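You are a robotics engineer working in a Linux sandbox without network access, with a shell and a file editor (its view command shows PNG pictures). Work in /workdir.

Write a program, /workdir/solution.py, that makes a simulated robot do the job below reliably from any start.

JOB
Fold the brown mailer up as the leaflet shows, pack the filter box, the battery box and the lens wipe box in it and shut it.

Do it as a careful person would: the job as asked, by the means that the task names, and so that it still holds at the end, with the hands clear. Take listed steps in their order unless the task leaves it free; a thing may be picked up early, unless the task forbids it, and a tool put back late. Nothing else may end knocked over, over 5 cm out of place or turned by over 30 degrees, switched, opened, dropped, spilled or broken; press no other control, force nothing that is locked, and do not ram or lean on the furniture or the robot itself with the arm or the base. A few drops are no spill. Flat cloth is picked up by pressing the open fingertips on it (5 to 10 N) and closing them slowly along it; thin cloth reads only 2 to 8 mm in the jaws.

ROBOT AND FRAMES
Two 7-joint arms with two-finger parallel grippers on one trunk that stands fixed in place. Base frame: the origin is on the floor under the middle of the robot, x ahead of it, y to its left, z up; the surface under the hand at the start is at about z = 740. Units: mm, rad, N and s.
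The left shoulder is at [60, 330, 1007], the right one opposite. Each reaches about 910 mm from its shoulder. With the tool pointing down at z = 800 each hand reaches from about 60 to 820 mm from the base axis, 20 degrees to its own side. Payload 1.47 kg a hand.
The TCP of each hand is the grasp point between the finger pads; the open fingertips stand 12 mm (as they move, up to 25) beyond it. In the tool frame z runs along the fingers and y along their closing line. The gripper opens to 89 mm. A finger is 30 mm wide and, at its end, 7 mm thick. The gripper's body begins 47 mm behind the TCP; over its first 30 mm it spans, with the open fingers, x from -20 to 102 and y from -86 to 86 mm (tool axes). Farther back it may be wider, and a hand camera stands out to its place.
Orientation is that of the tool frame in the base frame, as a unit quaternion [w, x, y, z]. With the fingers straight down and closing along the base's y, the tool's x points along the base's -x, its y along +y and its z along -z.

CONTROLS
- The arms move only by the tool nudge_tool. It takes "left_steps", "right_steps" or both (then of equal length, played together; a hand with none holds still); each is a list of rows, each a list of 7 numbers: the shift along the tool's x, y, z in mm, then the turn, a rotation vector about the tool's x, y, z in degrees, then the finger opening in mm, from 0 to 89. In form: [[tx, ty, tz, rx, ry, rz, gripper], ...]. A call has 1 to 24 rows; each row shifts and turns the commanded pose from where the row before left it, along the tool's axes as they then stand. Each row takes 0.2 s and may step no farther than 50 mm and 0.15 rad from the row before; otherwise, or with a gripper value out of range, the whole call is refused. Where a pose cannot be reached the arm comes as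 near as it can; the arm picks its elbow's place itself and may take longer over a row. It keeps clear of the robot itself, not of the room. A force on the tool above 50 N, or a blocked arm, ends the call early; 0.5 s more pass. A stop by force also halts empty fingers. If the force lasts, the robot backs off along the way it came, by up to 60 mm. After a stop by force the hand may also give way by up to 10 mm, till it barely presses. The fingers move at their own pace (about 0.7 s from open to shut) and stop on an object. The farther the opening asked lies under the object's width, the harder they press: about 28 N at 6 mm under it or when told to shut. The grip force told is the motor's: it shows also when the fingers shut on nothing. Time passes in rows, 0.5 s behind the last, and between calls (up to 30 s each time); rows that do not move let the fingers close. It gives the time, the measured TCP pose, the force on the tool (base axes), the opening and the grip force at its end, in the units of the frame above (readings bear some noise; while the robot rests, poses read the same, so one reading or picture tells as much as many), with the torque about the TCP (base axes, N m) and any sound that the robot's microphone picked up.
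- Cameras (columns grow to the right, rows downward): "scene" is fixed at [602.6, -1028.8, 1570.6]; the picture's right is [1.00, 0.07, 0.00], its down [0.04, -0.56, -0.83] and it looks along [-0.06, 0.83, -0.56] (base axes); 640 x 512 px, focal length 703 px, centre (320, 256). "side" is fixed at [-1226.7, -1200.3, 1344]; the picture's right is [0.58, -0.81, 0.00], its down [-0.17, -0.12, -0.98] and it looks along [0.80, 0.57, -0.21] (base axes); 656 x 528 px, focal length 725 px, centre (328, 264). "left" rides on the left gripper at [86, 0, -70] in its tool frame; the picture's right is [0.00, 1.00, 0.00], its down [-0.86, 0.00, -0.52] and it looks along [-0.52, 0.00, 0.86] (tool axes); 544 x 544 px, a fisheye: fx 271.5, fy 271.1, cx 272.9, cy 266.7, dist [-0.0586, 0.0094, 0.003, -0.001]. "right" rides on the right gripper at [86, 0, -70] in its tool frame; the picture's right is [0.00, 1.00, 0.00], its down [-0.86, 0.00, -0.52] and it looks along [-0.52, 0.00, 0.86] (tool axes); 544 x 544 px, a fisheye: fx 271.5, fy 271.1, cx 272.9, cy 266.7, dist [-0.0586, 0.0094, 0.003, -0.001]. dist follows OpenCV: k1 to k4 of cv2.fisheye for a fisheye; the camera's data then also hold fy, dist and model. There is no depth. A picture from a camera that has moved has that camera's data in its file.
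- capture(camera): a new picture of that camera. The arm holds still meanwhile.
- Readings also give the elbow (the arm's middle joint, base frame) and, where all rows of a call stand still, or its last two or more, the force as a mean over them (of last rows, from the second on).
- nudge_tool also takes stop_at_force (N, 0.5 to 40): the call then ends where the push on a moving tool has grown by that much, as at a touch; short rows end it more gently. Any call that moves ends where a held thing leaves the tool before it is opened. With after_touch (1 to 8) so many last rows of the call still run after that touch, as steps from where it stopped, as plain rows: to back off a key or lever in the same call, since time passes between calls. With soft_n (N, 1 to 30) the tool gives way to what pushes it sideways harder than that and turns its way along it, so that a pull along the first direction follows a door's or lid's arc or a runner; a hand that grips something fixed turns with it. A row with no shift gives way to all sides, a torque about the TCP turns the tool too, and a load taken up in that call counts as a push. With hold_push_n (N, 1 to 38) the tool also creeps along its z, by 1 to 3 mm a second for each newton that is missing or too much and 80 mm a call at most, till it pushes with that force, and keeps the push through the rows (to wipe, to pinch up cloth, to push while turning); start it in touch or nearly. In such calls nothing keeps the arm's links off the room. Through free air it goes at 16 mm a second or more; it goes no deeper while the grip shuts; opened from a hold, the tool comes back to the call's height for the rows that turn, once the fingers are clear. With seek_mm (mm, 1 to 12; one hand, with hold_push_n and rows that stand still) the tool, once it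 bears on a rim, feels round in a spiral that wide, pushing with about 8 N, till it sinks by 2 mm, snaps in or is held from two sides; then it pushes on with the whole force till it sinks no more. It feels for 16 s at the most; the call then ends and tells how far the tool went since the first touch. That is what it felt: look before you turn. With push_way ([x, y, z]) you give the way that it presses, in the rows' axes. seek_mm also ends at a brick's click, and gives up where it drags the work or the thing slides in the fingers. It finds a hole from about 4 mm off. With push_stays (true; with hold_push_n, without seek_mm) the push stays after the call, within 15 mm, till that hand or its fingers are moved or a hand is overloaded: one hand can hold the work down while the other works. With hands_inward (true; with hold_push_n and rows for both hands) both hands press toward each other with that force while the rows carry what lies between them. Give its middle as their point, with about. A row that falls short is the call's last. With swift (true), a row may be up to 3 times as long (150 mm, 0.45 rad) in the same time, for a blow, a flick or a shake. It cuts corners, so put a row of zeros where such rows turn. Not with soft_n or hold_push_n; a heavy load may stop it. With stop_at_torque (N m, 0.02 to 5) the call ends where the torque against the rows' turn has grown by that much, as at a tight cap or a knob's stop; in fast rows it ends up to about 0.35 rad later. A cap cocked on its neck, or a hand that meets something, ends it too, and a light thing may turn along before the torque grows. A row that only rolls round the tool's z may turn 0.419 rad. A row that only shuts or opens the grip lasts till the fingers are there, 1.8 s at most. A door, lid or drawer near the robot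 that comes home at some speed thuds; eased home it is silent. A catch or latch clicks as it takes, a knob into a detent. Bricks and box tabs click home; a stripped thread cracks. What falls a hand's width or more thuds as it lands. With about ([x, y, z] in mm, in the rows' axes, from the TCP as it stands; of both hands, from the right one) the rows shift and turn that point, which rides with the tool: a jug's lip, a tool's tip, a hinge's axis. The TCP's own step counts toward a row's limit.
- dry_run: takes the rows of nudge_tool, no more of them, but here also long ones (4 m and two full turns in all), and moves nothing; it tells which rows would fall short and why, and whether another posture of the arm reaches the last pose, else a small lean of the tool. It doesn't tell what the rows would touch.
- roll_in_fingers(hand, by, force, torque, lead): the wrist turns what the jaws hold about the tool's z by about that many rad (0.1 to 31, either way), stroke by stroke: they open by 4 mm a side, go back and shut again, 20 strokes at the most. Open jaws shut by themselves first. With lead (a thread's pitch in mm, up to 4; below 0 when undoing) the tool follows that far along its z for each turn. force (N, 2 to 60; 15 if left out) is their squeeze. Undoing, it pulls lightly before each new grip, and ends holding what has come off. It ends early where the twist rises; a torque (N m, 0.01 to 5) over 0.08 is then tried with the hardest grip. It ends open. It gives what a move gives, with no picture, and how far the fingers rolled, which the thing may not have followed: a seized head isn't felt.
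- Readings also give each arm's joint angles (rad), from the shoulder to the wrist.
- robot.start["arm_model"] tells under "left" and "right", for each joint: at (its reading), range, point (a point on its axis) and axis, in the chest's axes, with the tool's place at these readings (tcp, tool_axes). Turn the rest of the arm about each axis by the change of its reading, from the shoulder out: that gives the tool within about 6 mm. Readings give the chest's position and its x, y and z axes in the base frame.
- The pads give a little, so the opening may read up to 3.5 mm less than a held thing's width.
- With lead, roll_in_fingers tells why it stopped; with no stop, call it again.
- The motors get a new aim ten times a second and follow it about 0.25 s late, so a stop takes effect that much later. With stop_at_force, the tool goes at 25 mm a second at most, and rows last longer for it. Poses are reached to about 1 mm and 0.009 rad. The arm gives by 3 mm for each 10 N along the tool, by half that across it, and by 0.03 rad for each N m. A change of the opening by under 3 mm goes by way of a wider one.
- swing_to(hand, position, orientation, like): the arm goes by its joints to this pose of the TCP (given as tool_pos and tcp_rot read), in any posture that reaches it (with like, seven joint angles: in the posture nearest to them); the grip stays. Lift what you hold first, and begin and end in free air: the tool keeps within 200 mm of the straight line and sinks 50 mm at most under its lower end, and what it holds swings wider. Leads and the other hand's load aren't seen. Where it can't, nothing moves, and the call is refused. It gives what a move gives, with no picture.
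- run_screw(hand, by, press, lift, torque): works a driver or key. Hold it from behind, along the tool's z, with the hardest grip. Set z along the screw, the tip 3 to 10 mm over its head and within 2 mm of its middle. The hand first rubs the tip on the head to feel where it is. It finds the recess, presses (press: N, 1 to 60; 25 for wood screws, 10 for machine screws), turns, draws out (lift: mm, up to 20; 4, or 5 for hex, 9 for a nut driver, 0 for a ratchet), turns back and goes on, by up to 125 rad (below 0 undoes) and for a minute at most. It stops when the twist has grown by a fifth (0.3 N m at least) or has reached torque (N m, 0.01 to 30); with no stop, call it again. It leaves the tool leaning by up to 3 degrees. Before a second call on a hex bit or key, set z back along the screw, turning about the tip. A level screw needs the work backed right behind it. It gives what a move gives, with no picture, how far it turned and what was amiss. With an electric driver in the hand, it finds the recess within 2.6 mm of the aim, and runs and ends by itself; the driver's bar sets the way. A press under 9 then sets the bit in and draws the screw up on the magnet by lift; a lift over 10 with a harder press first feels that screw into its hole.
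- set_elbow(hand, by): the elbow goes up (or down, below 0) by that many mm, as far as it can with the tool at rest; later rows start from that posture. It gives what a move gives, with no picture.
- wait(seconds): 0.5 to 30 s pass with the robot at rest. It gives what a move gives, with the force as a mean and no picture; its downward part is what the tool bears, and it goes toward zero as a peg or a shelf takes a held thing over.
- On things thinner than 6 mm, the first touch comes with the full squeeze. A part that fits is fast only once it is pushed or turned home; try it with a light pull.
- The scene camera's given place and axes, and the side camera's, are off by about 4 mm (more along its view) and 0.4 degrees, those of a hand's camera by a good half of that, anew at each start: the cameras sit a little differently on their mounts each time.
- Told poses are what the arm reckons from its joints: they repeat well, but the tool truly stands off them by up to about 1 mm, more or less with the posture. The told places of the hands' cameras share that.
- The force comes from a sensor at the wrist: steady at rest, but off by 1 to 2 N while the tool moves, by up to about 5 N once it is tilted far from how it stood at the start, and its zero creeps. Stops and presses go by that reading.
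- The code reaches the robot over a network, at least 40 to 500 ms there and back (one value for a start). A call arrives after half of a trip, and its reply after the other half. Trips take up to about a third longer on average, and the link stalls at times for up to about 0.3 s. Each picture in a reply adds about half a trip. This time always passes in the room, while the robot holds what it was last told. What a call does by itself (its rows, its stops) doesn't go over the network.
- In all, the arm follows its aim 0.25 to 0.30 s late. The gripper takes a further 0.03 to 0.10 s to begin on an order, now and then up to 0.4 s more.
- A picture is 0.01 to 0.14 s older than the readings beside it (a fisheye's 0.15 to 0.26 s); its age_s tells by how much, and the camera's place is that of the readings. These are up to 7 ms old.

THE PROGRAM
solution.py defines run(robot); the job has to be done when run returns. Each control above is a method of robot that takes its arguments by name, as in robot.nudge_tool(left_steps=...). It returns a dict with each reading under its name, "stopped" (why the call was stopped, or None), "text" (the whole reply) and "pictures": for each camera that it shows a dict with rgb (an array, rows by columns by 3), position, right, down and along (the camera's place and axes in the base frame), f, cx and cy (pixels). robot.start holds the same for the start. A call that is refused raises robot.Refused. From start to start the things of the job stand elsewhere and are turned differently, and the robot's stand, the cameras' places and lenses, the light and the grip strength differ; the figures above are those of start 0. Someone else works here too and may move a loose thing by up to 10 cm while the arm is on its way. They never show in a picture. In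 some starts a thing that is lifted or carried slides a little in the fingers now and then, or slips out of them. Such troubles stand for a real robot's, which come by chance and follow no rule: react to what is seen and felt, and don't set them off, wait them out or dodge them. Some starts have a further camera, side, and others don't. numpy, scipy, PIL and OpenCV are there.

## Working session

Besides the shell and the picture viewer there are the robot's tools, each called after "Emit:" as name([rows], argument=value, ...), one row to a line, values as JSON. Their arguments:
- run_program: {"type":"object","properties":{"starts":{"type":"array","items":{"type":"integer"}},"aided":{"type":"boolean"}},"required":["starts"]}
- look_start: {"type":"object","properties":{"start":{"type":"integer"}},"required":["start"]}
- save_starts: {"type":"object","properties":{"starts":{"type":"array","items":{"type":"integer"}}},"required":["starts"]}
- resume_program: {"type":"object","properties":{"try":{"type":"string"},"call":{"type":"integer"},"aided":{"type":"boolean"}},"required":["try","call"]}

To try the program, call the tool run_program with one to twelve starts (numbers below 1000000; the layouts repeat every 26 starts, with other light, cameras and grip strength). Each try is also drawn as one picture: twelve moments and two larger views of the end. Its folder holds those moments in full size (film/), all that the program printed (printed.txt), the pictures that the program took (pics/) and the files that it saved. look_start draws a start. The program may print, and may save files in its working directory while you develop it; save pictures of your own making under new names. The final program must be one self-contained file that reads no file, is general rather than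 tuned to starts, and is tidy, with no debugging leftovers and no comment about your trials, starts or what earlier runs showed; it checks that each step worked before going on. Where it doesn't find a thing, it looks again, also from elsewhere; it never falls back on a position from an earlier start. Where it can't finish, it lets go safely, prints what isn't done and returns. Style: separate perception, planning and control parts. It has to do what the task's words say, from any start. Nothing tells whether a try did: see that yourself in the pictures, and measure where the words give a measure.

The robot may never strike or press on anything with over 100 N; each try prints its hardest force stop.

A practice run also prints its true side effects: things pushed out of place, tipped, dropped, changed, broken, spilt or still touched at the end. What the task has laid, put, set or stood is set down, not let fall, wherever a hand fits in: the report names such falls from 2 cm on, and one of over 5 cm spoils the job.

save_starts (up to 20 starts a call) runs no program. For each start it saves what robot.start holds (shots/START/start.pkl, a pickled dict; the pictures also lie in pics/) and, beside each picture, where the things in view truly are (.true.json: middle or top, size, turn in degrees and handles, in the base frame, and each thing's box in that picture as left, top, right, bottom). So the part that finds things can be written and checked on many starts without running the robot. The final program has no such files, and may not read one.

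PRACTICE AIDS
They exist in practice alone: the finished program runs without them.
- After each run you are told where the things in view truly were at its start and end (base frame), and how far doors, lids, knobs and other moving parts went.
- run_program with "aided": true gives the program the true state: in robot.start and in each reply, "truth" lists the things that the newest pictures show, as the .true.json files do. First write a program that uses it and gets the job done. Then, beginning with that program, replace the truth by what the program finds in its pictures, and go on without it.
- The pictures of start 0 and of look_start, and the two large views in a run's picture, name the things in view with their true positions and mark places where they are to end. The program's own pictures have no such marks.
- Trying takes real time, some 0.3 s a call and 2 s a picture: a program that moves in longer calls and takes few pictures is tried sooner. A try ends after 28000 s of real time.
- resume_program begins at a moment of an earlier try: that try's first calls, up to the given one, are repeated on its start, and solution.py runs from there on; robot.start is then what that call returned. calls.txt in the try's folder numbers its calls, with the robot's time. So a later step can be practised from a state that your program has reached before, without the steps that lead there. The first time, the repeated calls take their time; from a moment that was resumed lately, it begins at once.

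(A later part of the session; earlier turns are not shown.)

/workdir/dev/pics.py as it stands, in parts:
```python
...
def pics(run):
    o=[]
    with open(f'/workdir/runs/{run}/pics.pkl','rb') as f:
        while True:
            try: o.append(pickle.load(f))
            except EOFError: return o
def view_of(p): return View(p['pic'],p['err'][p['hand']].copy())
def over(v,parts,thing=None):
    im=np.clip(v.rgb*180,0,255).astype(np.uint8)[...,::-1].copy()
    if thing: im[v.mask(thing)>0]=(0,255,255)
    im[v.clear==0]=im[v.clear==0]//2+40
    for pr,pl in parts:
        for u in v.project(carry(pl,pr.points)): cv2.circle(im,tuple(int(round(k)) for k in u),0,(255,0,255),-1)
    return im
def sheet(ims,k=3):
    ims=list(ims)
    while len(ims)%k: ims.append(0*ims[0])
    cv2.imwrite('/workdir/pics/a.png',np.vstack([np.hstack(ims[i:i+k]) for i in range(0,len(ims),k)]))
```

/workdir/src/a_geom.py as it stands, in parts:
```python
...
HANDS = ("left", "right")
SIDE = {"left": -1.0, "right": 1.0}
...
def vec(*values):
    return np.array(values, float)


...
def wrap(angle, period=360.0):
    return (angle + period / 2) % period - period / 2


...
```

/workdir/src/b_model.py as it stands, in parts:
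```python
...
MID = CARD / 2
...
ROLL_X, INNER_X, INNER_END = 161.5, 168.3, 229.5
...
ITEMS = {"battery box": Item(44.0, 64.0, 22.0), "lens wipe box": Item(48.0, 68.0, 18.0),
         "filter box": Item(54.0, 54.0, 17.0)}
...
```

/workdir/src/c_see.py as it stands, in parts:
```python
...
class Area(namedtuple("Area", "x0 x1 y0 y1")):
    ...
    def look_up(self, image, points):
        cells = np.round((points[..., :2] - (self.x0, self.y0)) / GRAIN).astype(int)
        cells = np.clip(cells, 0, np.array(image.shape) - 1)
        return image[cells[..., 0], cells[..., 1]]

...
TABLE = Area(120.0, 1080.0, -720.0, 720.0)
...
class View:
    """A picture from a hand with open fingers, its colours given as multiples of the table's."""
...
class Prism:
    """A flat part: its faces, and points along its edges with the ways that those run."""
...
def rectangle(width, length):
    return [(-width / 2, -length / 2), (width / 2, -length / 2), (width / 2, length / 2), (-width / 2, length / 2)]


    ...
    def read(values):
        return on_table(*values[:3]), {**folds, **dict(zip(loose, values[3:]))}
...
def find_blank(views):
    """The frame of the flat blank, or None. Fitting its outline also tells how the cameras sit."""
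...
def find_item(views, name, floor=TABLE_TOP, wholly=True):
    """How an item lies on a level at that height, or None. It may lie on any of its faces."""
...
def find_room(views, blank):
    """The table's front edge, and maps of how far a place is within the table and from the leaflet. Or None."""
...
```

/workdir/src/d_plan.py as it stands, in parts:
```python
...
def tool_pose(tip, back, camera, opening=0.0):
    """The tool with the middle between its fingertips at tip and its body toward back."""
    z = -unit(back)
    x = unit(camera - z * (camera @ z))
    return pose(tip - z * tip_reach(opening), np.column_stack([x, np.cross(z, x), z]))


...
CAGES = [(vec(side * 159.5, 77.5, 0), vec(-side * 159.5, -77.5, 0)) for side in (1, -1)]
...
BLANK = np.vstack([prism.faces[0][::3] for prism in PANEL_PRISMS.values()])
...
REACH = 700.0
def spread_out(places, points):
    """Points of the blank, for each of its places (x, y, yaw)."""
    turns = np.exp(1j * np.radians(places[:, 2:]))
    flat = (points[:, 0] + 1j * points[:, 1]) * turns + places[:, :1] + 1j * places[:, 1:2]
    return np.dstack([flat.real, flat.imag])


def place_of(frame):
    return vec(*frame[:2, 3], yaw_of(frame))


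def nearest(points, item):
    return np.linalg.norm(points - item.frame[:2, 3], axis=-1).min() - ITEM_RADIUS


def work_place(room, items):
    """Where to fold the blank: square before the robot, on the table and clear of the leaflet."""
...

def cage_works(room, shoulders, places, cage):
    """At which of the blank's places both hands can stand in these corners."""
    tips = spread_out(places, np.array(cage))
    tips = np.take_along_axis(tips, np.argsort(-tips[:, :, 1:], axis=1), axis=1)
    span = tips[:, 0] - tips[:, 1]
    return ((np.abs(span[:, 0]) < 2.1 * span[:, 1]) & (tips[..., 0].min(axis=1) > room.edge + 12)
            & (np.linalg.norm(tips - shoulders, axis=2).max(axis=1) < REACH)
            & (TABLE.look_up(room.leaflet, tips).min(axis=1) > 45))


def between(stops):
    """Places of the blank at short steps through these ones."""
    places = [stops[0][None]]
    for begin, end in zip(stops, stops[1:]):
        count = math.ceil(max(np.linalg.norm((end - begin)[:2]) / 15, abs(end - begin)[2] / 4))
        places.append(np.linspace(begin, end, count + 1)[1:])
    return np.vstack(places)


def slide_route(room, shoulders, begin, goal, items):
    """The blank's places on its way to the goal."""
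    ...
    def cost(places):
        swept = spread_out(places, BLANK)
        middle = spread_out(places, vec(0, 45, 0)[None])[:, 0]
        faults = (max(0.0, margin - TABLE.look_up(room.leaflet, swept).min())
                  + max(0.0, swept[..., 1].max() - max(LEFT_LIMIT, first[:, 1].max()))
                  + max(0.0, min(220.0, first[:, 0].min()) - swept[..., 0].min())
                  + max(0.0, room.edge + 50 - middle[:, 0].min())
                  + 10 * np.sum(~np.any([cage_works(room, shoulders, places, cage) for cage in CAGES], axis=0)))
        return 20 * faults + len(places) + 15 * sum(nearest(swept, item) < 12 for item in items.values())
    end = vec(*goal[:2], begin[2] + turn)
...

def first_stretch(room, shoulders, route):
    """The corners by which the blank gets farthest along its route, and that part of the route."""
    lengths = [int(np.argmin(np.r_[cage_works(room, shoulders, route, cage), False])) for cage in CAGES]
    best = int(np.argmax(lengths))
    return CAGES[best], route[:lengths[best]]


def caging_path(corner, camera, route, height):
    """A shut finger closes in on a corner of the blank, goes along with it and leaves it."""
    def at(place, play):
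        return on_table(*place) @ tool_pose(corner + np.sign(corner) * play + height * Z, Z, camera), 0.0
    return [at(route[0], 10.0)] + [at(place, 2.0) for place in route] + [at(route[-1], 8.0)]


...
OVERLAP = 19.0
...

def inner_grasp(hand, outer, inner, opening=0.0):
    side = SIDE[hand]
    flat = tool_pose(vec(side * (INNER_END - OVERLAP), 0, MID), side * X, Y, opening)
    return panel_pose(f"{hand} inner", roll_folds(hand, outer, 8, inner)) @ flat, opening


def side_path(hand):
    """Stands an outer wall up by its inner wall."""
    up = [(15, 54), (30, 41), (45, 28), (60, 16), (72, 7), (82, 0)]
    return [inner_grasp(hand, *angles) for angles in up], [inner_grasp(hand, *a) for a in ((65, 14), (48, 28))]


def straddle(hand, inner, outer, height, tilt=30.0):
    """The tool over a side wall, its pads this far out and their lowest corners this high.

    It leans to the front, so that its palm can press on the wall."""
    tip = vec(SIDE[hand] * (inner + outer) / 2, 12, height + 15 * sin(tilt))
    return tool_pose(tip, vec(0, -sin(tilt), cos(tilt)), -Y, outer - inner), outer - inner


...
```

```bash
cd /workdir && for s in 15 3 4 6; do echo == $s; grep -v "stops so far\|enter\|load" runs/057_start$s/log.txt | grep -B5 -A9 "TROUBLE" | cut -c1-220; done; cat /tmp/c3.py dev/pics.py; ls runs | tail -22
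```

```text
== 15
696.5 #261 eased [ 1.3 -2.1 24. ] |
704.5 #268 pinch 9.4 [3.6 1.5 0.9] | Lbe=90 Lfe=90 Lin=122 Lout=91 Ltop=57
707.2 #269 soft 9.4 [2.4 1.  0.3] [-94.4  -1.6  51.7] | Lin=121 Lout=90 Ltop=59
   >> heard: click, click
722.0 #279 pressed 2 [-3.  -2.7 41.9] | Lin=92 Ltop=88
   !! TROUBLE the right arm cannot swing there: it found no way there; nothing moved
746.7 #290 look |
      seen [506.3 -21.2 -88. ] f=88 Rfe=90 b=84 Rbe=90 lid=1 Lfe=90 Lbe=90 Rout=88 Rtop=89 Rin=90 Lout=88 Ltop=90 Lin=90
759.6 #294 hover lens wipe box 2.7 0.3 78.0 | b=85
766.0 #297 gripped 47.5 | len=714,-250,749_y33
771.7 #299 set down [ 0.5 -0.9  1.3] 47.5 | len=494,-253,749_y50
783.3 #305 hover lens wipe box 2.0 0.2 77.8 |
788.6 #308 gripped 47.2 |
796.6 #310 set down [-0.7 -0.4  1. ] 47.2 | len=524,-36,752_y92
806.8 #316 pushed [ 0.1 -1.1  0.8] | Ltop=87 len=527,-74,752_y94 ~=507,-23,741_y-88
--
      seen [506.6 -21.2 -87.9] f=88 Rfe=90 b=84 Rbe=90 lid=1 Lfe=90 Lbe=90 Rout=88 Rtop=88 Rin=90 Lout=88 Ltop=90 Lin=90
823.6 #323 inside lens wipe box [  52.    21.1 -177.9] 76.7 18.0 |
839.4 #327 hover battery box 0.8 0.2 87.2 |
844.6 #330 gripped 43.9 | bat=652,-434,751_y50
   >> stopped in row 11 (right hand): the held thing left the tool; the commanded pose is now the measured one
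   !! TROUBLE a move was stopped: stopped in row 11 (right hand): the held thing left the tool; the commanded pose is now the measured one
863.0 #338 look | bat=600,-435,751_y58
      seen [506.6 -21.3 -87.9] f=89 Rfe=90 b=84 Rbe=90 lid=1 Lfe=90 Lbe=90 Rout=88 Rtop=88 Rin=90 Lout=88 Ltop=90 Lin=90
863.0 #338 inside lens wipe box [  52.1   21.3 -178.2] 83.2 18.0 |
883.0 #346 hover battery box 1.4 0.8 86.2 |
888.5 #349 gripped 43.9 | bat=601,-433,751_y59
   >> stopped in row 18 (right hand): the held thing left the tool; the commanded pose is now the measured one
   !! TROUBLE a move was stopped: stopped in row 18 (right hand): the held thing left the tool; the commanded pose is now the measured one
907.9 #357 look | bat=492,-364,751_y57
      seen [506.6 -21.3 -87.9] f=88 Rfe=90 b=84 Rbe=90 lid=1 Lfe=90 Lbe=90 Rout=87 Rtop=88 Rin=90 Lout=88 Ltop=89 Lin=90
907.9 #357 inside lens wipe box [  52.4   21.4 -178. ] 77.6 18.0 |
928.4 #365 hover battery box 1.5 0.3 80.2 |
933.7 #368 gripped 43.9 | bat=493,-363,751_y57
943.3 #371 set down [ 1.5 -1.2 -0.6] 43.9 | bat=528,4,754_y92 len=527,-73,752_y94
953.1 #377 pushed [ 0.6 -0.8  1.1] | bat=526,38,754_y91
971.1 #384 look |
      seen [506.8 -21.  -87.9] f=88 Rfe=90 b=84 Rbe=90 lid=1 Lfe=90 Lbe=90 Rout=88 Rtop=87 Rin=90 Lout=88 Ltop=89 Lin=90
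== 3
 17.4 #8 survey 348.0 [-0.2  0.6 -0.1  0.2 -0.2  0.1] [-2.4  0.3 -2.3 -0.1 -0.1  0. ] | bat=433,-475,751_y-110 fil=466,208,748_y-120 len=619,-503,749_y74 ~=553,-239,741_y-105
      seen [ 553.6 -238.5 -104.9]
 17.4 #8 arrange [ 465. -100.  -90.] 12 battery box filter box |
 26.1 #11 hover battery box 8.4 1.2 88.8 |
   !! TROUBLE the battery box has moved
 39.3 #17 hover filter box 2.5 0.1 81.0 |
 44.0 #20 gripped 54.0 | fil=466,208,749_y-119
 49.5 #22 set down [-0.7  0.1  0.5] 54.0 | fil=463,276,749_y-50
 71.8 #34 survey 348.0 [-0.2  0.9 -0.7  0.2 -0.1  0. ] [-2.6  0.3 -2.4 -0.1 -0.1 -0. ] | fil=463,276,748_y-50
      seen [ 553.4 -238.3 -104.9]
 71.8 #34 arrange [ 465. -100.  -90.] 12 battery box |
 80.2 #37 hover battery box 1.0 2.2 86.2 |
 85.1 #40 gripped 43.9 | bat=433,-475,751_y-109
 89.2 #42 set down [-0.6 -0.2  0.2] 43.9 | bat=432,-529,751_y-130
== 4
722.5 #272 soft 9.4 [2.7 1.  0.8] [-93.9   1.8  52.9] | Lin=121 Lout=90 Ltop=59
   >> heard: click, click
739.9 #284 pressed 2 [-3.5 -1.3 43.1] | Lin=89 Ltop=91
766.1 #294 look | ~=546,-7,741_y-82
      seen [546.2  -5.5 -82.3] f=89 Rfe=90 b=88 Rbe=90 lid=0 Lfe=90 Lbe=90 Rout=89 Rtop=90 Rin=90 Lout=89 Ltop=90 Lin=90
   !! TROUBLE the lens wipe box is not where it was
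794.5 #304 look |
      seen [545.9  -5.4 -82.3] f=89 Rfe=90 b=88 Rbe=90 lid=1 Lfe=90 Lbe=90 Rout=88 Rtop=89 Rin=90 Lout=89 Ltop=90 Lin=90
814.9 #312 hover lens wipe box 2.0 0.2 78.3 |
820.4 #315 gripped 47.6 | len=739,-358,749_y-54
826.3 #317 set down [-0.  -1.1  0.3] 47.6 | len=556,-237,749_y-130
838.1 #323 hover lens wipe box 0.4 0.5 80.0 |
843.6 #326 gripped 47.2 | len=556,-237,749_y-131
851.7 #328 set down [-0.4  0.2 -0.1] 47.2 | len=566,-17,752_y-82_t1
862.5 #334 pushed [ 0.2 -0.   0.6] | len=574,-54,752_y-81
== 6
871.6 #361 look |
      seen [491.8 -29.7 -85.9] f=89 Rfe=90 b=88 Rbe=90 lid=1 Lfe=90 Lbe=90 Rout=88 Rtop=89 Rin=90 Lout=89 Ltop=91 Lin=90
871.6 #361 inside battery box [ -58.5   22.9 -180. ] 95.6 22.0 |
871.6 #361 inside lens wipe box [  52.3   21.1 -178.9] 83.8 18.0 |
887.8 #365 hover filter box 0.5 0.2 90.7 |
   !! TROUBLE the filter box is not where it was
907.1 #376 look | fil=608,321,748_y39
      seen [492.  -29.4 -86. ] f=89 Rfe=90 b=89 Rbe=90 lid=1 Lfe=90 Lbe=90 Rout=88 Rtop=89 Rin=90 Lout=89 Ltop=91 Lin=90
907.1 #376 inside battery box [ -58.3   22.7 -179.9] 96.4 22.0 |
907.1 #376 inside lens wipe box [  52.    21.2 -178.6] 77.9 18.0 |
925.6 #384 hover filter box 2.0 0.5 90.7 |
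930.7 #387 gripped 54.1 | fil=608,320,749_y39
940.4 #390 set down [ 0.8 -0.   0.2] 54.1 | fil=472,-27,752_y4
957.5 #398 look | fil=472,-27,751_y4
      seen [492.  -29.6 -85.9] f=89 Rfe=90 b=88 Rbe=90 lid=1 Lfe=90 Lbe=90 Rout=88 Rtop=89 Rin=90 Lout=89 Ltop=91 Lin=90
exec(open('/workdir/dev/view.py').read())
import json,time,sys,glob
np.set_printoptions(precision=1)
def truth(s):
    t={}
    for c in ('scene','left','right'):
        for x in json.load(open(f'/workdir/shots/{s%26}/pics/000_{c}.true.json'))['things']: t.setdefault(x['name'],x)
    return t
SH=np.array([[60,330],[60,-330.]]); ims=[]
def px(p): return (int((720-p[1])/4),int((1080-p[0])/4))
for f in sys.argv[1:]:
    s=int(f.split('start')[1].split('/')[0]); t=truth(s); t0=time.time(); E={h:np.zeros(6) for h in HANDS}
    V=[View(p,E[h]) for h,p in pickle.load(open(f,'rb'))]
    F=find_blank(V); m=t['brown mailer']; o=[]
    o.append('%5.1f %5.1f %5.1f'%(*(F[:2,3]-m['centre'][:2]),wrap(yaw_of(F)-m['yaw']))+' sh%.2f'%fit_mailer(V,F,{},reaches=(4,))[2].share)
    items={}
    for n in ITEMS:
        r=find_item(V,n)
        if r is None: o.append('none'); continue
        items[n]=r; o.append('%5.1f %5.1f %5.1f sh%.2f h%d'%(*(r.frame[:2,3]-t[n]['centre'][:2]),wrap(yaw_of(r.frame)-t[n]['yaw'],90 if n[0]=='f' else 180),r.share,r.size.height))
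    room=find_room(V,F); t1=time.time(); goal=work_place(room,items); route=slide_route(room,SH,place_of(F),goal,items); cage,part=first_stretch(room,SH,route)
    print(s,*o,'edge',room.edge,goal,len(route),len(part),'%.1f %.1fs'%(t1-t0,time.time()-t1),E['left'],E['right'],sep=' | ',flush=True)
    im=np.dstack([top_view(V,lambda v:v.rgb[...,k].copy())[0] for k in (2,1,0)]); im=np.clip(im*180,0,255).astype(np.uint8)
    im[(room.within>0)&(room.within<5)]=(0,255,0); im[np.abs(room.leaflet)<3]=(255,0,255); im=im[::-1,::-1].copy()
    for p in spread_out(route[::max(1,len(route)//4)],BLANK).reshape(-1,2): cv2.circle(im,px(p),0,(255,200,0),-1)
    for p in spread_out(route[-1:],BLANK)[0]: cv2.circle(im,px(p),1,(0,0,255),-1)
    need=needed_space(route)
    for n,i in list(items.items()):
        if nearest(need,i)<12:
            q=spare_place(room,SH[int(i.frame[1,3]<goal[1])],need,i,[j for k,j in items.items() if k!=n])
            if q is None: print('   no place',n); continue
            cv2.arrowedLine(im,px(i.frame[:2,3]),px(q),(0,255,255),2); items[n]=i._replace(frame=on_table(*q,0))
    ims.append(cv2.resize(im,None,fx=1.5,fy=1.5) if len(sys.argv)<6 else im)
k=2 if len(ims)<5 else 4
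while len(ims)%k: ims.append(0*ims[0])
cv2.imwrite('/workdir/pics/a.png',np.vstack([np.hstack(ims[i:i+k]) for i in range(0,len(ims),k)]))
exec(open('/workdir/dev/view.py').read())
def pics(run):
    o=[]
    with open(f'/workdir/runs/{run}/pics.pkl','rb') as f:
        while True:
            try: o.append(pickle.load(f))
            except EOFError: return o
def view_of(p): return View(p['pic'],p['err'][p['hand']].copy())
def over(v,parts,thing=None):
    im=np.clip(v.rgb*180,0,255).astype(np.uint8)[...,::-1].copy()
    if thing: im[v.mask(thing)>0]=(0,255,255)
    im[v.clear==0]=im[v.clear==0]//2+40
    for pr,pl in parts:
        for u in v.project(carry(pl,pr.points)): cv2.circle(im,tuple(int(round(k)) for k in u),0,(255,0,255),-1)
    return im
def sheet(ims,k=3):
    ims=list(ims)
    while len(ims)%k: ims.append(0*ims[0])
    cv2.imwrite('/workdir/pics/a.png',np.vstack([np.hstack(ims[i:i+k]) for i in range(0,len(ims),k)]))
051_start8
052_start8
053_start8
054_start0
054_start15
054_start20
054_start23
055_start0
055_start15
055_start23
055_start8
056_start0
057_start1
057_start15
057_start2
057_start20
057_start23
057_start3
057_start4
057_start5
057_start6
057_start7
```

```bash
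cd /workdir && for s in 23 15 4; do echo == $s; grep -v "stops so far\|enter\|load" runs/057_start$s/log.txt | grep -A32 "grasp wing" | tail -n +2| cut -c1-220; done
```

```text
== 23
933.5 #374 grasp wing 2.7 [0.4 0.1 0.2] |
943.8 #376 wings [-2.8  3.   1.9] [ 2.6 -1.7  0.2] | Lin=93 Lw=89 Rtop=87 Rw=89 bat=501,30,754_y-88 fil=462,-27,751_y-88 len=503,-79,752_y-88 ~=486,-28,742_y-88
956.4 #381 grasp tuck flap 2.7 [ 0.9 -0.4 -0.5] | fil=461,-28,752_y-88 len=503,-81,752_y-88 ~=485,-29,742_y-88
966.4 #386 touched [ 0.  -0.2 -0.5] |
969.2 #388 held [-0.1 -0.6 -1.2] [-2.6  0.  20.2] | bat=499,29,754_y-88
977.8 #390 peak [-0.  -1.1  0.9] | Lw=89 Rw=89 bat=500,29,754_y-88 fil=461,-29,751_y-88 len=503,-81,752_y-87 ~=485,-30,741_y-88
987.8 #393 peak [ 0.4 -0.9 -0.3] | Lw=88 Rw=88 bat=500,28,754_y-88 fil=461,-29,752_y-87 len=504,-82,753_y-87 tuck=80 ~=485,-30,742_y-88
1001.4 #399 shut 67.7 [ 0.1 -0.   0.3] | lid=55 tuck=48
1002.8 #400 shut 72.4 [-0.1 -2.5  1.9] | fil=461,-29,752_y-87 len=503,-82,752_y-87 lid=56 tuck=64
1004.2 #401 shut 72.1 [ 1.3 -4.   1.6] | bat=501,28,754_y-88 fil=462,-29,752_y-87 len=505,-82,752_y-87 tuck=80 ~=486,-30,742_y-87
   >> stopped in row 2 (right hand): the held thing left the tool; the commanded pose is now the measured one
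1006.4 #403 shut 63.6 [ 1.1 -4.1  2.1] | bat=501,28,754_y-87 fil=463,-30,752_y-86 len=506,-82,752_y-86 tuck=97 ~=487,-31,742_y-87
1007.7 #404 shut 54.7 [ 2.2 -4.1  2. ] | fil=464,-30,752_y-86 len=507,-82,752_y-86 tuck=112 ~=488,-31,742_y-87
   >> stopped in row 4 (right hand): the held thing left the tool; the commanded pose is now the measured one
1009.9 #406 shut 55.3 [ 1.5 -2.5  2.3] | bat=502,28,754_y-87 fil=464,-31,751_y-86 len=508,-82,752_y-86 lid=63 tuck=110 ~=488,-31,741_y-86
1011.7 #407 shut 53.2 [ 1.2 -2.8  3.4] | Lw=89 Rw=89 fil=464,-31,752_y-86 lid=70 tuck=111
1013.5 #408 shut 56.8 [0.7 2.1 2.9] | fil=464,-31,751_y-86 lid=75 tuck=101
1014.5 #409 shut 55.3 [1.  0.8 3.2] | lid=82 tuck=97
   >> stopped in row 2 (right hand): the held thing left the tool; the commanded pose is now the measured one
1017.0 #411 shut 36.7 [ 0.1 -0.1  0.1] | Lin=94 Lw=88 Rtop=86 lid=95 tuck=84
1026.0 #414 pressed [ 0. -0.  0.] [ 0.1 -0.3  0.7] |
1036.8 #422 look | Rin=93
      seen [488.7 -31.2 -86.5] f=89 Rfe=90 b=84 Rbe=90 lid=88 Lfe=90 Lbe=90 Rout=87 Rtop=88 Rin=90 Lout=87 Ltop=90 Lin=90 tuck=90 Lw=90 Rw=90
== 15
1034.3 #406 grasp wing 2.9 [-0.1 -1.   1.3] |
1044.9 #408 wings [-2.4 -0.2  0.8] [-0.3 -2.2  5.5] | Lw=90 Rtop=84 Rw=88 bat=526,40,755_y91_t1 fil=483,-14,752_y1_t1 len=525,-71,752_y93_t1 ~=507,-20,742_y-89_t1
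1058.7 #413 grasp tuck flap 3.2 [-0.9 -1.1  6.8] | Lw=88 tuck=1 ~=507,-21,742_y-88
1069.1 #418 touched [ 0.7 -0.5 -0.1] | Lin=93
1072.0 #420 held [ 0.6 -0.7 -1. ] [-3.2  0.9 20.7] | fil=482,-16,751_y2
1080.8 #422 peak [-4.2  0.9  2.2] | Lw=89 Rw=89 fil=483,-16,751_y2 len=526,-73,752_y94 tuck=1 ~=507,-22,741_y-88
1091.0 #425 peak [-3.2 -0.1  1.3] | Lw=88 Rin=96 Rw=88 bat=526,38,754_y92 fil=483,-17,752_y2 len=526,-73,753_y94 tuck=80 ~=507,-22,742_y-88
1104.8 #431 shut 68.0 [-0.7 -1.1  2. ] | len=527,-73,752_y94 lid=55 tuck=50
1106.3 #432 shut 72.4 [-1.8 -2.3  2.6] | tuck=65
1108.3 #433 shut 72.0 [ 0.4 -4.3  1.9] | bat=527,38,754_y93 fil=485,-18,752_y3 len=530,-74,752_y95 lid=57 tuck=76 ~=510,-23,742_y-87
   >> stopped in row 2 (right hand): the held thing left the tool; the commanded pose is now the measured one
   >> stopped in row 1 (right hand): the held thing left the tool; the commanded pose is now the measured one
1111.9 #436 shut 63.7 [ 0.8 -5.   3.2] | fil=486,-19,752_y4 len=531,-74,752_y96 lid=58 tuck=90 ~=511,-23,742_y-86
1113.3 #437 shut 55.1 [ 1.7 -3.4  3. ] | bat=527,38,754_y94 fil=487,-19,751_y4 len=532,-74,752_y96 tuck=105 ~=511,-23,741_y-86
1114.8 #438 shut 54.7 [ 1.6 -3.2  3. ] | lid=64 tuck=106
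1116.6 #439 shut 54.0 [ 1.5 -4.   5. ] | Lw=89 Rw=89 bat=528,38,754_y94 fil=487,-19,752_y4 len=532,-73,752_y96 lid=70
1117.9 #440 shut 57.2 [0.9 2.  4. ] | bat=527,38,754_y94 fil=487,-19,751_y4 lid=76 tuck=99
1119.5 #441 shut 55.1 [-0.3  1.7  3.6] | fil=487,-18,751_y4 lid=82 tuck=96
1121.1 #442 shut 36.7 [-0.3 -0.9  1.2] | Rtop=83 Rw=88 bat=527,38,754_y93 lid=89 tuck=91
1130.3 #445 pressed [ 0. -0.  0.] [-0.5  0.   2.5] | Lw=88 lid=90 tuck=90
1140.8 #453 look | Rin=97
      seen [511.2 -21.3 -85.8] f=88 Rfe=90 b=90 Rbe=90 lid=89 Lfe=90 Lbe=90 Rout=87 Rtop=87 Rin=90 Lout=87 Ltop=89 Lin=90 tuck=87 Lw=90 Rw=90
== 4
1005.3 #386 grasp wing 2.7 [ 0.5  0.1 -0.1] |
1015.8 #388 wings [-2.1 -0.8  2.3] [-0.  -0.1  1.3] | Ltop=90 Lw=90 Rin=92 Rw=89 bat=555,56,754_y-83 fil=517,-2,751_y7 len=569,-53,752_y-81 ~=545,-5,741_y-83
1029.3 #393 grasp tuck flap 3.1 [0.3 0.5 3.7] | bat=555,55,754_y-82 ~=546,-6,741_y-82
1040.1 #398 touched [-1.  -0.5 -0.7] |
1043.2 #400 held [-1.  -0.7 -1.4] [-3.2  2.1 20.6] | len=569,-53,752_y-81
1052.0 #402 peak [-3.3  3.1  1.5] | Lin=90 Lw=89 Rtop=87 Rw=89 fil=517,-3,751_y8 len=569,-54,752_y-81 tuck=0
1062.4 #405 peak [-1.5  0.7  0.4] | Lw=88 Rw=88 bat=555,54,754_y-82 fil=518,-4,752_y8 len=570,-54,752_y-80 tuck=79 ~=546,-7,742_y-82
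1076.9 #411 shut 67.9 [0.  0.2 0.9] | len=571,-54,752_y-80 lid=56 tuck=47
1078.5 #412 shut 71.8 [-0.1 -1.8  1.3] | fil=518,-4,752_y8 tuck=64
1080.0 #413 shut 72.2 [ 1.4 -3.4  1.5] | bat=556,54,754_y-81 fil=520,-5,752_y9 len=573,-55,752_y-80 tuck=79 ~=548,-7,742_y-81
   >> stopped in row 2 (right hand): the held thing left the tool; the commanded pose is now the measured one
1082.4 #415 shut 64.0 [ 2.1 -4.   1.6] | lid=57 tuck=95 ~=549,-7,742_y-81
1083.8 #416 shut 55.8 [ 1.8 -3.2  2.9] | len=574,-55,752_y-79 lid=56 tuck=110 ~=549,-7,741_y-81
1085.4 #417 shut 55.8 [ 1.7 -0.5  1.3] | fil=520,-5,751_y9 len=574,-54,752_y-79 lid=63 tuck=109
   >> stopped in row 3 (right hand): the held thing left the tool; the commanded pose is now the measured one
1087.9 #419 shut 55.8 [ 1.1 -1.6  4.6] | Rw=89 lid=68 tuck=108
1089.2 #420 shut 56.9 [0.7 2.2 2.9] | lid=77 tuck=100
1090.9 #421 shut 55.0 [0.1 1.2 3.2] | len=573,-54,752_y-79 lid=83 tuck=96
1092.0 #422 shut 36.7 [ 0.3 -0.7  2.2] | Rtop=86 Rw=88 len=574,-54,752_y-79 lid=89 tuck=91
1101.4 #425 pressed [0. 0. 0.] [0.3 0.9 1.7] | lid=90 tuck=90
1114.6 #433 look | Rin=94 len=574,-55,752_y-79
      seen [549.6  -6.5 -80.9] f=89 Rfe=90 b=90 Rbe=90 lid=84 Lfe=90 Lbe=90 Rout=88 Rtop=89 Rin=90 Lout=88 Ltop=91 Lin=90 tuck=90 Lw=90 Rw=90
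```

View /workdir/runs/057_start23/film.png

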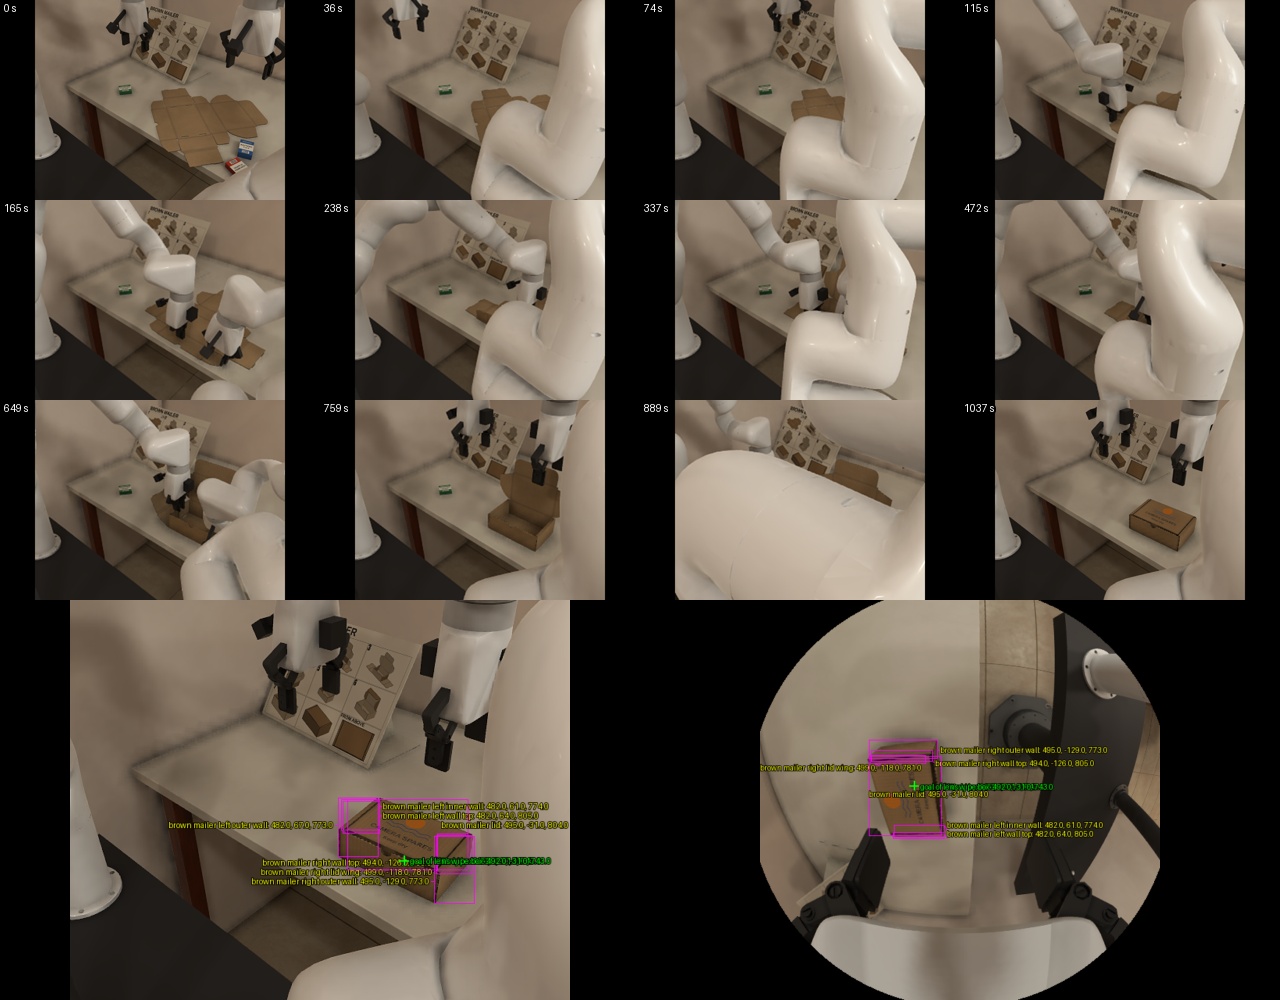

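```bash
cd /workdir && for s in 23 3; do echo == $s; grep -v "stops so far\|enter" runs/057_start$s/log.txt | grep -A48 " square " | cut -c1-200; done; grep -h " b=" runs/057_start23/log.txt | grep -v seen | cut -c1-150
```

```text
== 23
607.1 #226 square 24.0 [ 0.1 -0.   4.9] | Lfe=87 Rfe=87 b=85 f=91
608.2 #227 touched [-98.1  -0.8  79.7] [-0.5  0.2  2.8] | Lfe=88 Lout=41 Rfe=86 f=90
610.8 #229 held [-98.   -2.2  75.7] [-0.5 -0.2 10.5] | Lout=32 Rfe=88 b=89 f=92 ~=486,-28,742_y-88
623.4 #233 over [-0.3  0.4  2.1] | Lbe=84 Lout=28 Rbe=90 Rfe=90 Rin=117 Rout=90 Rtop=11 ~=486,-28,741_y-88
624.8 #234 eased [0.3 0.4 3.5] | Lbe=83 Lfe=86 Lout=31 Rin=118
634.7 #241 pinch 9.2 [-1.  -1.5  2.3] | Lout=32 Rin=122 Rout=91 Rtop=57
637.3 #242 soft 9.2 [-0.7  0.   0.4] [95.  -0.7 52.7] | Lbe=84 Rin=121 Rout=90 Rtop=58
639.8 #244 load 9.2 [-3.5 -3.2  7.5] 52.5 | Rin=120 Rtop=60
641.0 #245 load 9.2 [-1.7 -1.8 12.2] 51.0 | Rin=119
642.2 #246 load 9.2 [-0.6 -0.9 12.2] 47.5 | Rtop=61
643.5 #247 load 9.2 [-1.  -1.2 12.6] 44.1 |
644.7 #248 load 9.2 [-2.2 -2.7 18.3] 42.4 |
645.9 #249 load 9.5 [ 0.  -0.6 23.2] 40.9 | Rin=108 Rtop=72
   >> heard: click, click
647.1 #250 load 9.5 [-2.  -1.6 30. ] 39.6 | Lbe=83 Rin=100 Rtop=81
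648.3 #251 load 9.5 [-1.7 -2.6 37.1] 38.6 | Rin=94 Rtop=86
649.1 #252 load 9.5 [-0.5 -1.9 38.7] 38.3 | Rin=93 Rtop=87
652.6 #253 pressed 2 [ 1.7  0.1 40.4] | Rin=92 Rtop=89
671.5 #263 look | Lw=0 Rin=91 Rtop=88 lid=-1 ~=485,-28,741_y-88
      seen [486.  -27.3 -88.1] f=90 Rfe=90 b=88 Rbe=90 lid=0 Lfe=87 Lbe=87 Rout=88 Rtop=90 Rin=90 Lout=35 Ltop=0 Lin=22
687.9 #267 touched [-0.7 -0.3 -0.7] | Lbe=84 ~=485,-27,741_y-88
690.9 #269 held [-0.5 -0.4 -1.2] [ 0.1 -0.3 23.6] |
703.2 #273 over [-2.1  1.6  3.1] | Lbe=90 Lfe=90 Lin=117 Lout=90 Ltop=10 Rin=92
703.2 #273 eased [ 0.9 -0.1 23.9] |
   >> stopped in row 2 (left hand): the held thing left the tool; the commanded pose is now the measured one
   >> stopped in row 2 (left hand): the held thing left the tool; the commanded pose is now the measured one
   >> stopped in row 2 (left hand): the held thing left the tool; the commanded pose is now the measured one
715.4 #283 pinch 9.2 [ 0.6 -0.2  3.6] | Lin=122 Lout=91 Ltop=57 ~=486,-27,741_y-88
718.0 #284 soft 9.2 [0.8 1.6 1.7] [-95.7  -0.2  53.4] | Lin=121 Lout=90 Ltop=59
720.5 #286 load 9.2 [-4.4  1.7  8.5] 53.3 | Lin=120 Ltop=60
721.7 #287 load 9.2 [-1.4  1.  10.7] 52.0 | Lin=119
722.9 #288 load 9.2 [-1.7  1.  11. ] 48.5 |
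724.1 #289 load 9.2 [-0.5  0.1 11.2] 44.6 | Ltop=61
725.3 #290 load 9.2 [-2.6  1.4 17.6] 43.2 |
726.5 #291 load 9.2 [-1.1  1.6 22.4] 41.7 | Lin=109 Ltop=71 ~=486,-28,741_y-88
   >> heard: click, click
727.7 #292 load 9.5 [-1.9  2.1 28.8] 40.4 | Lin=100 Ltop=81
728.9 #293 load 9.5 [-2.4  2.3 36.1] 39.4 | Lin=94 Ltop=86
729.7 #294 load 9.5 [-1.   1.2 36.6] 39.4 |
730.5 #295 load 9.5 [-1.7  1.6 38.5] 39.3 | Ltop=87
734.1 #296 pressed 2 [-1.9  1.9 41.3] | Lin=93 Ltop=88 ~=485,-28,741_y-88
759.0 #306 look | Lin=92 Ltop=87
      seen [486.2 -27.8 -88.4] f=89 Rfe=90 b=88 Rbe=90 lid=1 Lfe=90 Lbe=90 Rout=88 Rtop=89 Rin=90 Lout=88 Ltop=90 Lin=90
774.5 #310 hover lens wipe box 3.1 0.8 77.8 |
779.0 #313 gripped 47.3 | len=599,-433,749_y-131
789.3 #316 set down [-0.6  0.4 -0.1] 47.3 | len=505,-41,752_y-88
799.9 #322 pushed [-0.2 -0.3  0.5] | len=506,-79,752_y-88
816.2 #329 look |
      seen [486.1 -27.7 -88.4] f=89 Rfe=90 b=88 Rbe=90 lid=1 Lfe=90 Lbe=90 Rout=87 Rtop=89 Rin=90 Lout=88 Ltop=90 Lin=90
== 3
642.0 #241 square 24.5 [-0.9 -1.1  5.7] | Lbe=84 Lfe=85 Lout=38 b=83 f=90
643.3 #242 touched [-95.6  -1.3  79.1] [ 0.1 -0.6  3.5] | Lfe=87 Lout=37
645.9 #244 held [-96.8  -3.7  75.1] [ 0.7 -1.5 10.2] | Lbe=83 Lfe=86 Lout=34 Rfe=87 b=88 ~=469,-106,742_y-90
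660.9 #248 over [-0.7  0.1  2.4] | Lbe=85 Lfe=88 Lout=30 Rbe=90 Rfe=90 Rin=122 Rout=90 Rtop=10 ~=469,-106,741_y-90
662.3 #249 eased [0.5 0.2 4.5] | Lbe=84 Lfe=85 Lout=31 Rin=123 Rout=89 Rtop=8
   >> stopped in row 2 (right hand): the held thing left the tool; the commanded pose is now the measured one
673.7 #257 pinch 9.4 [2.6 0.1 1.2] | Rin=122 Rout=91 Rtop=57 ~=468,-107,741_y-90
676.3 #258 soft 9.4 [1.  0.1 0.1] [95.4 -0.1 52.5] | Lbe=85 Lfe=86 Lout=32 Rin=121 Rout=90 Rtop=59 ~=469,-106,741_y-90
678.3 #260 load 9.4 [-2.2 -0.3  6.1] 52.3 | Rin=120 Rtop=60
679.5 #261 load 9.4 [-1.1  0.  10.3] 50.7 | Rin=119
680.8 #262 load 9.4 [ 0.4  0.1 10.7] 46.9 | Rtop=61
682.0 #263 load 9.4 [-1.1 -0.2 11.1] 43.0 |
683.1 #264 load 9.4 [-1.3  0.6 18.1] 42.3 |
684.4 #265 load 9.7 [-1.5  0.4 23.1] 40.6 | Rin=104 Rtop=76
   >> heard: click, click
685.6 #266 load 9.7 [-4.   1.1 31.7] 39.6 | Rin=100 Rtop=81
686.6 #267 load 9.7 [-1.4  0.8 37.7] 38.8 | Rin=94 Rtop=87
690.1 #268 pressed 2 [-1.6 -0.5 39.3] | Rin=91 Rtop=90
706.1 #278 look | Lfe=85 Rtop=89 ~=468,-106,741_y-90
      seen [ 468.1 -105.7  -89.8] f=89 Rfe=90 b=89 Rbe=90 lid=-0 Lfe=83 Lbe=84 Rout=89 Rtop=90 Rin=90 Lout=32 Ltop=2 Lin=26
721.8 #282 touched [ 0.5 -0.5 -0.2] | Lbe=84 b=89 ~=468,-107,741_y-90
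724.8 #284 held [ 0.4 -0.7 -0.8] [ 0.9 -0.6 25.5] |
736.2 #288 over [0.3 0.7 1.9] | Lbe=89 Lfe=90 Lin=121 Lout=89 Ltop=10
736.2 #288 eased [-0.3  1.4 23. ] |
745.5 #295 pinch 9.4 [3.7 1.  2.5] | Lbe=90 Lin=123 Lout=91 Ltop=56
748.1 #296 soft 9.4 [2.1 1.  0.8] [-93.2   1.   54.1] | Lin=121 Lout=90 Ltop=59
750.6 #298 load 9.4 [-3.1  2.1  7.5] 53.9 | Lin=120 Ltop=60
751.8 #299 load 9.4 [-2.   1.6 10.3] 52.6 | Lin=119
753.0 #300 load 9.4 [-1.   0.4 10.6] 49.1 |
754.2 #301 load 9.4 [-0.1  0.7 10.6] 45.8 | Ltop=61
755.5 #302 load 9.4 [-0.1  0.4 13.5] 43.5 |
756.7 #303 load 9.4 [-2.   2.4 20.8] 42.4 | Lin=114 Ltop=66
   >> heard: click, click
757.9 #304 load 9.7 [-1.4  1.1 24. ] 40.7 | Lin=100 Ltop=80
759.1 #305 load 9.7 [-3.9  4.1 32.1] 39.8 | Lin=99 Ltop=82
760.1 #306 load 9.7 [-1.3  2.4 36.4] 39.2 | Lin=95 Ltop=86
760.9 #307 load 9.7 [-0.2  0.8 36.2] 39.1 | Lin=94
761.7 #308 load 9.7 [-1.3  2.4 40.3] 38.9 | Lin=93 Ltop=87
765.3 #309 pressed 2 [-2.3 -0.8 41.7] | Lin=91 Ltop=89
788.7 #319 look | Ltop=88 ~=468,-108,741_y-90
      seen [ 468.  -107.   -90.1] f=90 Rfe=90 b=89 Rbe=90 lid=-0 Lfe=90 Lbe=90 Rout=90 Rtop=91 Rin=90 Lout=90 Ltop=90 Lin=90
802.7 #323 hover lens wipe box 2.6 0.4 78.0 |
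807.9 #326 gripped 47.2 | len=618,-504,749_y74
821.2 #329 set down [ 1.5 -1.1  0.2] 47.2 | len=488,-122,752_y-90_t1
830.8 #335 pushed [-0.1  0.3  0. ] | len=489,-159,752_y-89
846.9 #342 look | len=489,-158,752_y-89
      seen [ 468.  -107.   -90.1] f=89 Rfe=90 b=89 Rbe=90 lid=-0 Lfe=90 Lbe=90 Rout=90 Rtop=91 Rin=90 Lout=90 Ltop=90 Lin=90
846.9 #342 inside lens wipe box [  50.8   21.1 -179.4] 77.0 18.0 |
865.7 #348 pushed [-0.5  0.1 -0.2] | len=489,-163,752_y-89
281.5 #110 peak [0.9 1.1 5.8] | Rbe=-1 Rout=0 b=136 f=79 ~=493,-23,742_y-92
306.5 #119 enter right 0.1 | Rout=1 b=76
352.3 #133 ear [-0.3 -0.1  0.5] | Lbe=146 Lw=1 b=73 ~=487,-27,741_y-88
382.9 #144 enter left 0.1 | b=72
427.4 #158 ear [ 0.6 -0.8  0. ] | Lfe=86 Rbe=144 b=69
607.1 #226 square 24.0 [ 0.1 -0.   4.9] | Lfe=87 Rfe=87 b=85 f=91
610.8 #229 held [-98.   -2.2  75.7] [-0.5 -0.2 10.5] | Lout=32 Rfe=88 b=89 f=92 ~=486,-28,742_y-88
948.2 #378 enter right 0.3 | Rw=88 b=91 bat=500,29,754_y-88 fil=461,-28,751_y-88 len=502,-81,752_y-88 lid=44 ~=485,-29,741_y-88
```

```bash
cd /workdir && python3 - <<'E'
import re
p='src/d_plan.py'; s=open(p).read()
a=s.index('def cage_works'); b=s.index('def between')
s=s[:a]+'''def cage_slack(room, shoulders, places, cage):
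    """For each step from one of the blank's places to the next, the margin by which both hands can stand in these corners."""
    tips = spread_out(places, np.array(cage))
    tips = np.take_along_axis(tips, np.argsort(-tips[:, :, 1:], axis=1), axis=1)
    span = tips[:, 0] - tips[:, 1]
    slack = np.min([(2.3 * span[:, 1] - np.abs(span[:, 0])) / 4, tips[..., 0].min(axis=1) - room.edge - 6,
                    REACH + 15 - np.linalg.norm(tips - shoulders, axis=2).max(axis=1),
                    TABLE.look_up(room.leaflet, tips).min(axis=1) - 35], axis=0)
    return np.minimum(slack[:-1], slack[1:])


'''+s[b:]
s=s.replace('''        faults = (max(0.0, margin - TABLE''','''        slack = np.max([cage_slack(room, shoulders, places, cage) for cage in CAGES], axis=0)
        faults = (max(0.0, margin - TABLE''')
s=s.replace('''                  + 10 * np.sum(~np.any([cage_works(room, shoulders, places, cage) for cage in CAGES], axis=0)))
        return 20 * faults + len(places) + 15 * sum(nearest(swept, item) < 12 for item in items.values())''','''                  + 30 * np.sum(slack < 0))
        return (20 * faults + len(places) + np.sum(np.maximum(0, 15 - slack))
                + 15 * sum(nearest(swept, item) < 12 for item in items.values()))''')
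a=s.index('def first_stretch'); b=s.index('def caging_path')
s=s[:a]+'''def first_stretch(room, shoulders, route):
    """The corners by which the blank is taken first, and the part of the route up to where others take over."""
    slacks = np.array([cage_slack(room, shoulders, route, cage) for cage in CAGES])
    runs = [int(np.argmin(np.r_[slack > 0, False])) for slack in slacks]
    best = int(np.argmax(runs))
    steps = runs[best]
    if 0 < steps < len(route) - 1:
        onward = np.delete(slacks, best, axis=0).max(axis=0)
        steps = max(range(1, steps + 1), key=lambda k: min(onward[k:steps + 1].min(), 12.0) + 0.5 * k)
    return CAGES[best], route[:steps + 1]


'''+s[b:]
s=s.replace('''def inner_grasp(hand, outer, inner, opening=0.0):
    side = SIDE[hand]
    flat = tool_pose(vec(side * (INNER_END - OVERLAP), 0, MID), side * X, Y, opening)''','''def inner_grasp(hand, outer, inner, opening=0.0, depth=OVERLAP):
    side = SIDE[hand]
    flat = tool_pose(vec(side * (INNER_END - depth), 0, MID), side * X, Y, opening)''')
a=s.index('def side_path'); b=s.index('def straddle')
s=s[:a]+'''def side_path(hand):
    """Stands an outer wall up by its inner wall, which has risen into the fingers as they took it."""
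    up = [(15, 54), (30, 41), (45, 28), (60, 16), (72, 7), (82, 0)]
    return ([inner_grasp(hand, *angles, depth=OVERLAP + 7) for angles in stops] for stops in (up, [(65, 14), (48, 28)]))


'''+s[b:]
open(p,'w').write(s)
E
cat > /tmp/c6.py <<'E'
exec(open('/workdir/dev/pics.py').read())
import sys,time
np.set_printoptions(precision=0,suppress=True)
SH=np.array([[60,330],[60,-330.]]); rng=np.random.default_rng(0)
for run in sys.argv[1:]:
    P=pics(run); E={h:np.zeros(6) for h in HANDS}; V=[View(p['pic'],E[p['hand']]) for p in P[:4]]
    F=find_blank(V); room=find_room(V,F); items={}
    goal=work_place(room,items); print(run,room.edge,goal,place_of(F))
    for trial in range(5):
        place=place_of(F)+(trial>0)*rng.normal(size=3)*(15,20,12); o=[str(place)]; t0=time.time()
        for k in range(7):
            if np.linalg.norm((place-goal)[:2])<8 and abs(wrap(place[2]-goal[2]))<2.5: o.append('OK'); break
            route=slide_route(room,SH,place,goal,items); cage,part=first_stretch(room,SH,route)
            if len(part)<2: o.append('STUCK %s'%np.array([cage_slack(room,SH,route,c)[0] for c in CAGES])); break
            sw=spread_out(part,BLANK)
            o.append('c%d %d/%d s%.0f l%.0f'%([c is cage for c in CAGES].index(True),len(part),len(route),cage_slack(room,SH,part,cage).min(),TABLE.look_up(room.leaflet,sw).min()))
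            place=part[-1]+rng.normal(size=3)*(2,2,0.8)
        print('  ',*o,'%.0fs'%(time.time()-t0),sep=' | ',flush=True)
E
python3 /tmp/c6.py 057_start20 057_start2 055_start0 057_start23 057_start3
```

```text
057_start20 396.0 [504. -20. -90.] [581.  33.  40.]
   | [581.  33.  40.] | c2 14/36 s5 l71 | c1 22/22 s24 l115 | OK | 0s
   | [562.  21.  40.] | c2 14/35 s0 l96 | c1 21/21 s24 l119 | OK | 0s
   | [587.  54.  38.] | c2 14/36 s1 l55 | c1 21/21 s24 l101 | OK | 0s
   | [567.  24.  42.] | c2 14/35 s3 l91 | c1 22/22 s24 l115 | OK | 0s
   | [571.  31.  49.] | c2 13/38 s3 l83 | c3 22/25 s1 l106 | c0 4/4 s3 l140 | OK | 0s
057_start2 348.0 [495. -20. -90.] [610. -17.  24.]
   | [610. -17.  24.] | c2 13/30 s8 l44 | c1 18/18 s64 l20 | OK | 0s
   | [620. -40.  16.] | c2 8/29 s9 l87 | c1 22/22 s35 l63 | OK | 0s
   | [634.  10.  31.] | c2 15/32 s2 l5 | c1 19/19 s63 l39 | OK | 0s
   | [590. -30.  35.] | c2 17/33 s5 l51 | c1 17/17 s64 l28 | OK | 0s
   | [591.  -4.  30.] | c2 16/32 s5 l46 | c1 17/17 s64 l25 | OK | 0s
055_start0 348.0 [495. -20. -90.] [542.  38.  57.]
   | [542.  38.  57.] | c2 16/39 s1 l10 | c1 24/24 s4 l52 | OK | 0s
   | [539.  17.  68.] | c0 15/41 s14 l39 | c3 25/27 s3 l40 | c0 3/3 s40 l69 | OK | 1s
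   | [552.  23.  75.] | c0 17/43 s4 l36 | c3 25/27 s3 l43 | c0 3/3 s46 l67 | OK | 1s
   | [520.  43.  51.] | c0 13/38 s3 l24 | c3 23/25 s3 l40 | c0 3/3 s44 l63 | OK | 1s
   | [506.  63.  62.] | c0 14/40 s12 l38 | c3 25/27 s3 l34 | c0 3/3 s50 l70 | OK | 1s
057_start23 348.0 [495. -20. -90.] [ 502.   44. -128.]
   | [ 502.   44. -128.] | c0 11/11 s63 l35 | OK | 0s
   | [ 506.   42. -142.] | c0 15/15 s64 l36 | OK | 0s
   | [ 494.   39. -106.] | c0 5/5 s64 l89 | OK | 0s
   | [ 527.   62. -115.] | c0 8/8 s64 l26 | OK | 0s
   | [ 511.   41. -145.] | c0 15/15 s64 l31 | OK | 0s
057_start3 348.0 [ 495. -120.  -90.] [ 554. -238. -105.]
   | [ 554. -238. -105.] | c0 10/10 s64 l28 | OK | 0s
   | [ 546. -211. -101.] | c0 8/8 s63 l28 | OK | 0s
   | [ 570. -239. -108.] | c0 11/11 s63 l28 | OK | 0s
   | [ 546. -227. -113.] | c0 9/9 s64 l28 | OK | 0s
   | [ 566. -248. -103.] | c0 11/11 s64 l28 | OK | 0s
```

```bash
cd /workdir && cat > /tmp/c7.py <<'E'
exec(open('/workdir/dev/pics.py').read())
import sys
np.set_printoptions(precision=1,suppress=True)
ims=[]
for a in sys.argv[1:]:
    run,calls,n=a.split(':'); name=[k for k in ITEMS if k.startswith(n)][0]; lo,hi=map(int,calls.split('-'))
    P=[p for p in pics(run) if lo<=p['call']<=hi]; V=[view_of(p) for p in P]
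    t=[x for p in P for x in p['truth'] or [] if x['name']==name]
    for wholly in (True,False):
        r=find_item(V,name,wholly=wholly); print(a,[p['call'] for p in P],wholly,r and (place_of(r.frame),r.size,r.share),t and (t[0]['centre'],t[0]['yaw']))
    for v in V: ims.append(over(v,[(Prism(rectangle(r.size.width,r.size.length),r.size.height,3.0),r.frame)] if r else []))
sheet(ims)
E
python3 /tmp/c7.py 057_start4:295-298:len 057_start3:1-8:bat 057_start3:9-11:bat
```

```text
057_start4:295-298:len [298] True None ([739.0, -357.0, 749.0], -53.0)
057_start4:295-298:len [298] False None ([739.0, -357.0, 749.0], -53.0)
057_start3:1-8:bat [3, 4, 7, 8] True (array([ 429.6, -477.5,   70.9]), Item(width=44.0, length=64.0, height=22.0), 0.7304347826086957) ([433.0, -475.0, 751.0], -110.0)
057_start3:1-8:bat [3, 4, 7, 8] False (array([ 429.6, -477.5,   70.9]), Item(width=44.0, length=64.0, height=22.0), 0.7304347826086957) ([433.0, -475.0, 751.0], -110.0)
057_start3:9-11:bat [11] True (array([ 433. , -474.9,   70.9]), Item(width=44.0, length=64.0, height=22.0), 0.8876404494382022) ([433.0, -475.0, 751.0], -110.0)
057_start3:9-11:bat [11] False (array([ 433. , -474.9,   70.9]), Item(width=44.0, length=64.0, height=22.0), 0.8876404494382022) ([433.0, -475.0, 751.0], -110.0)
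```

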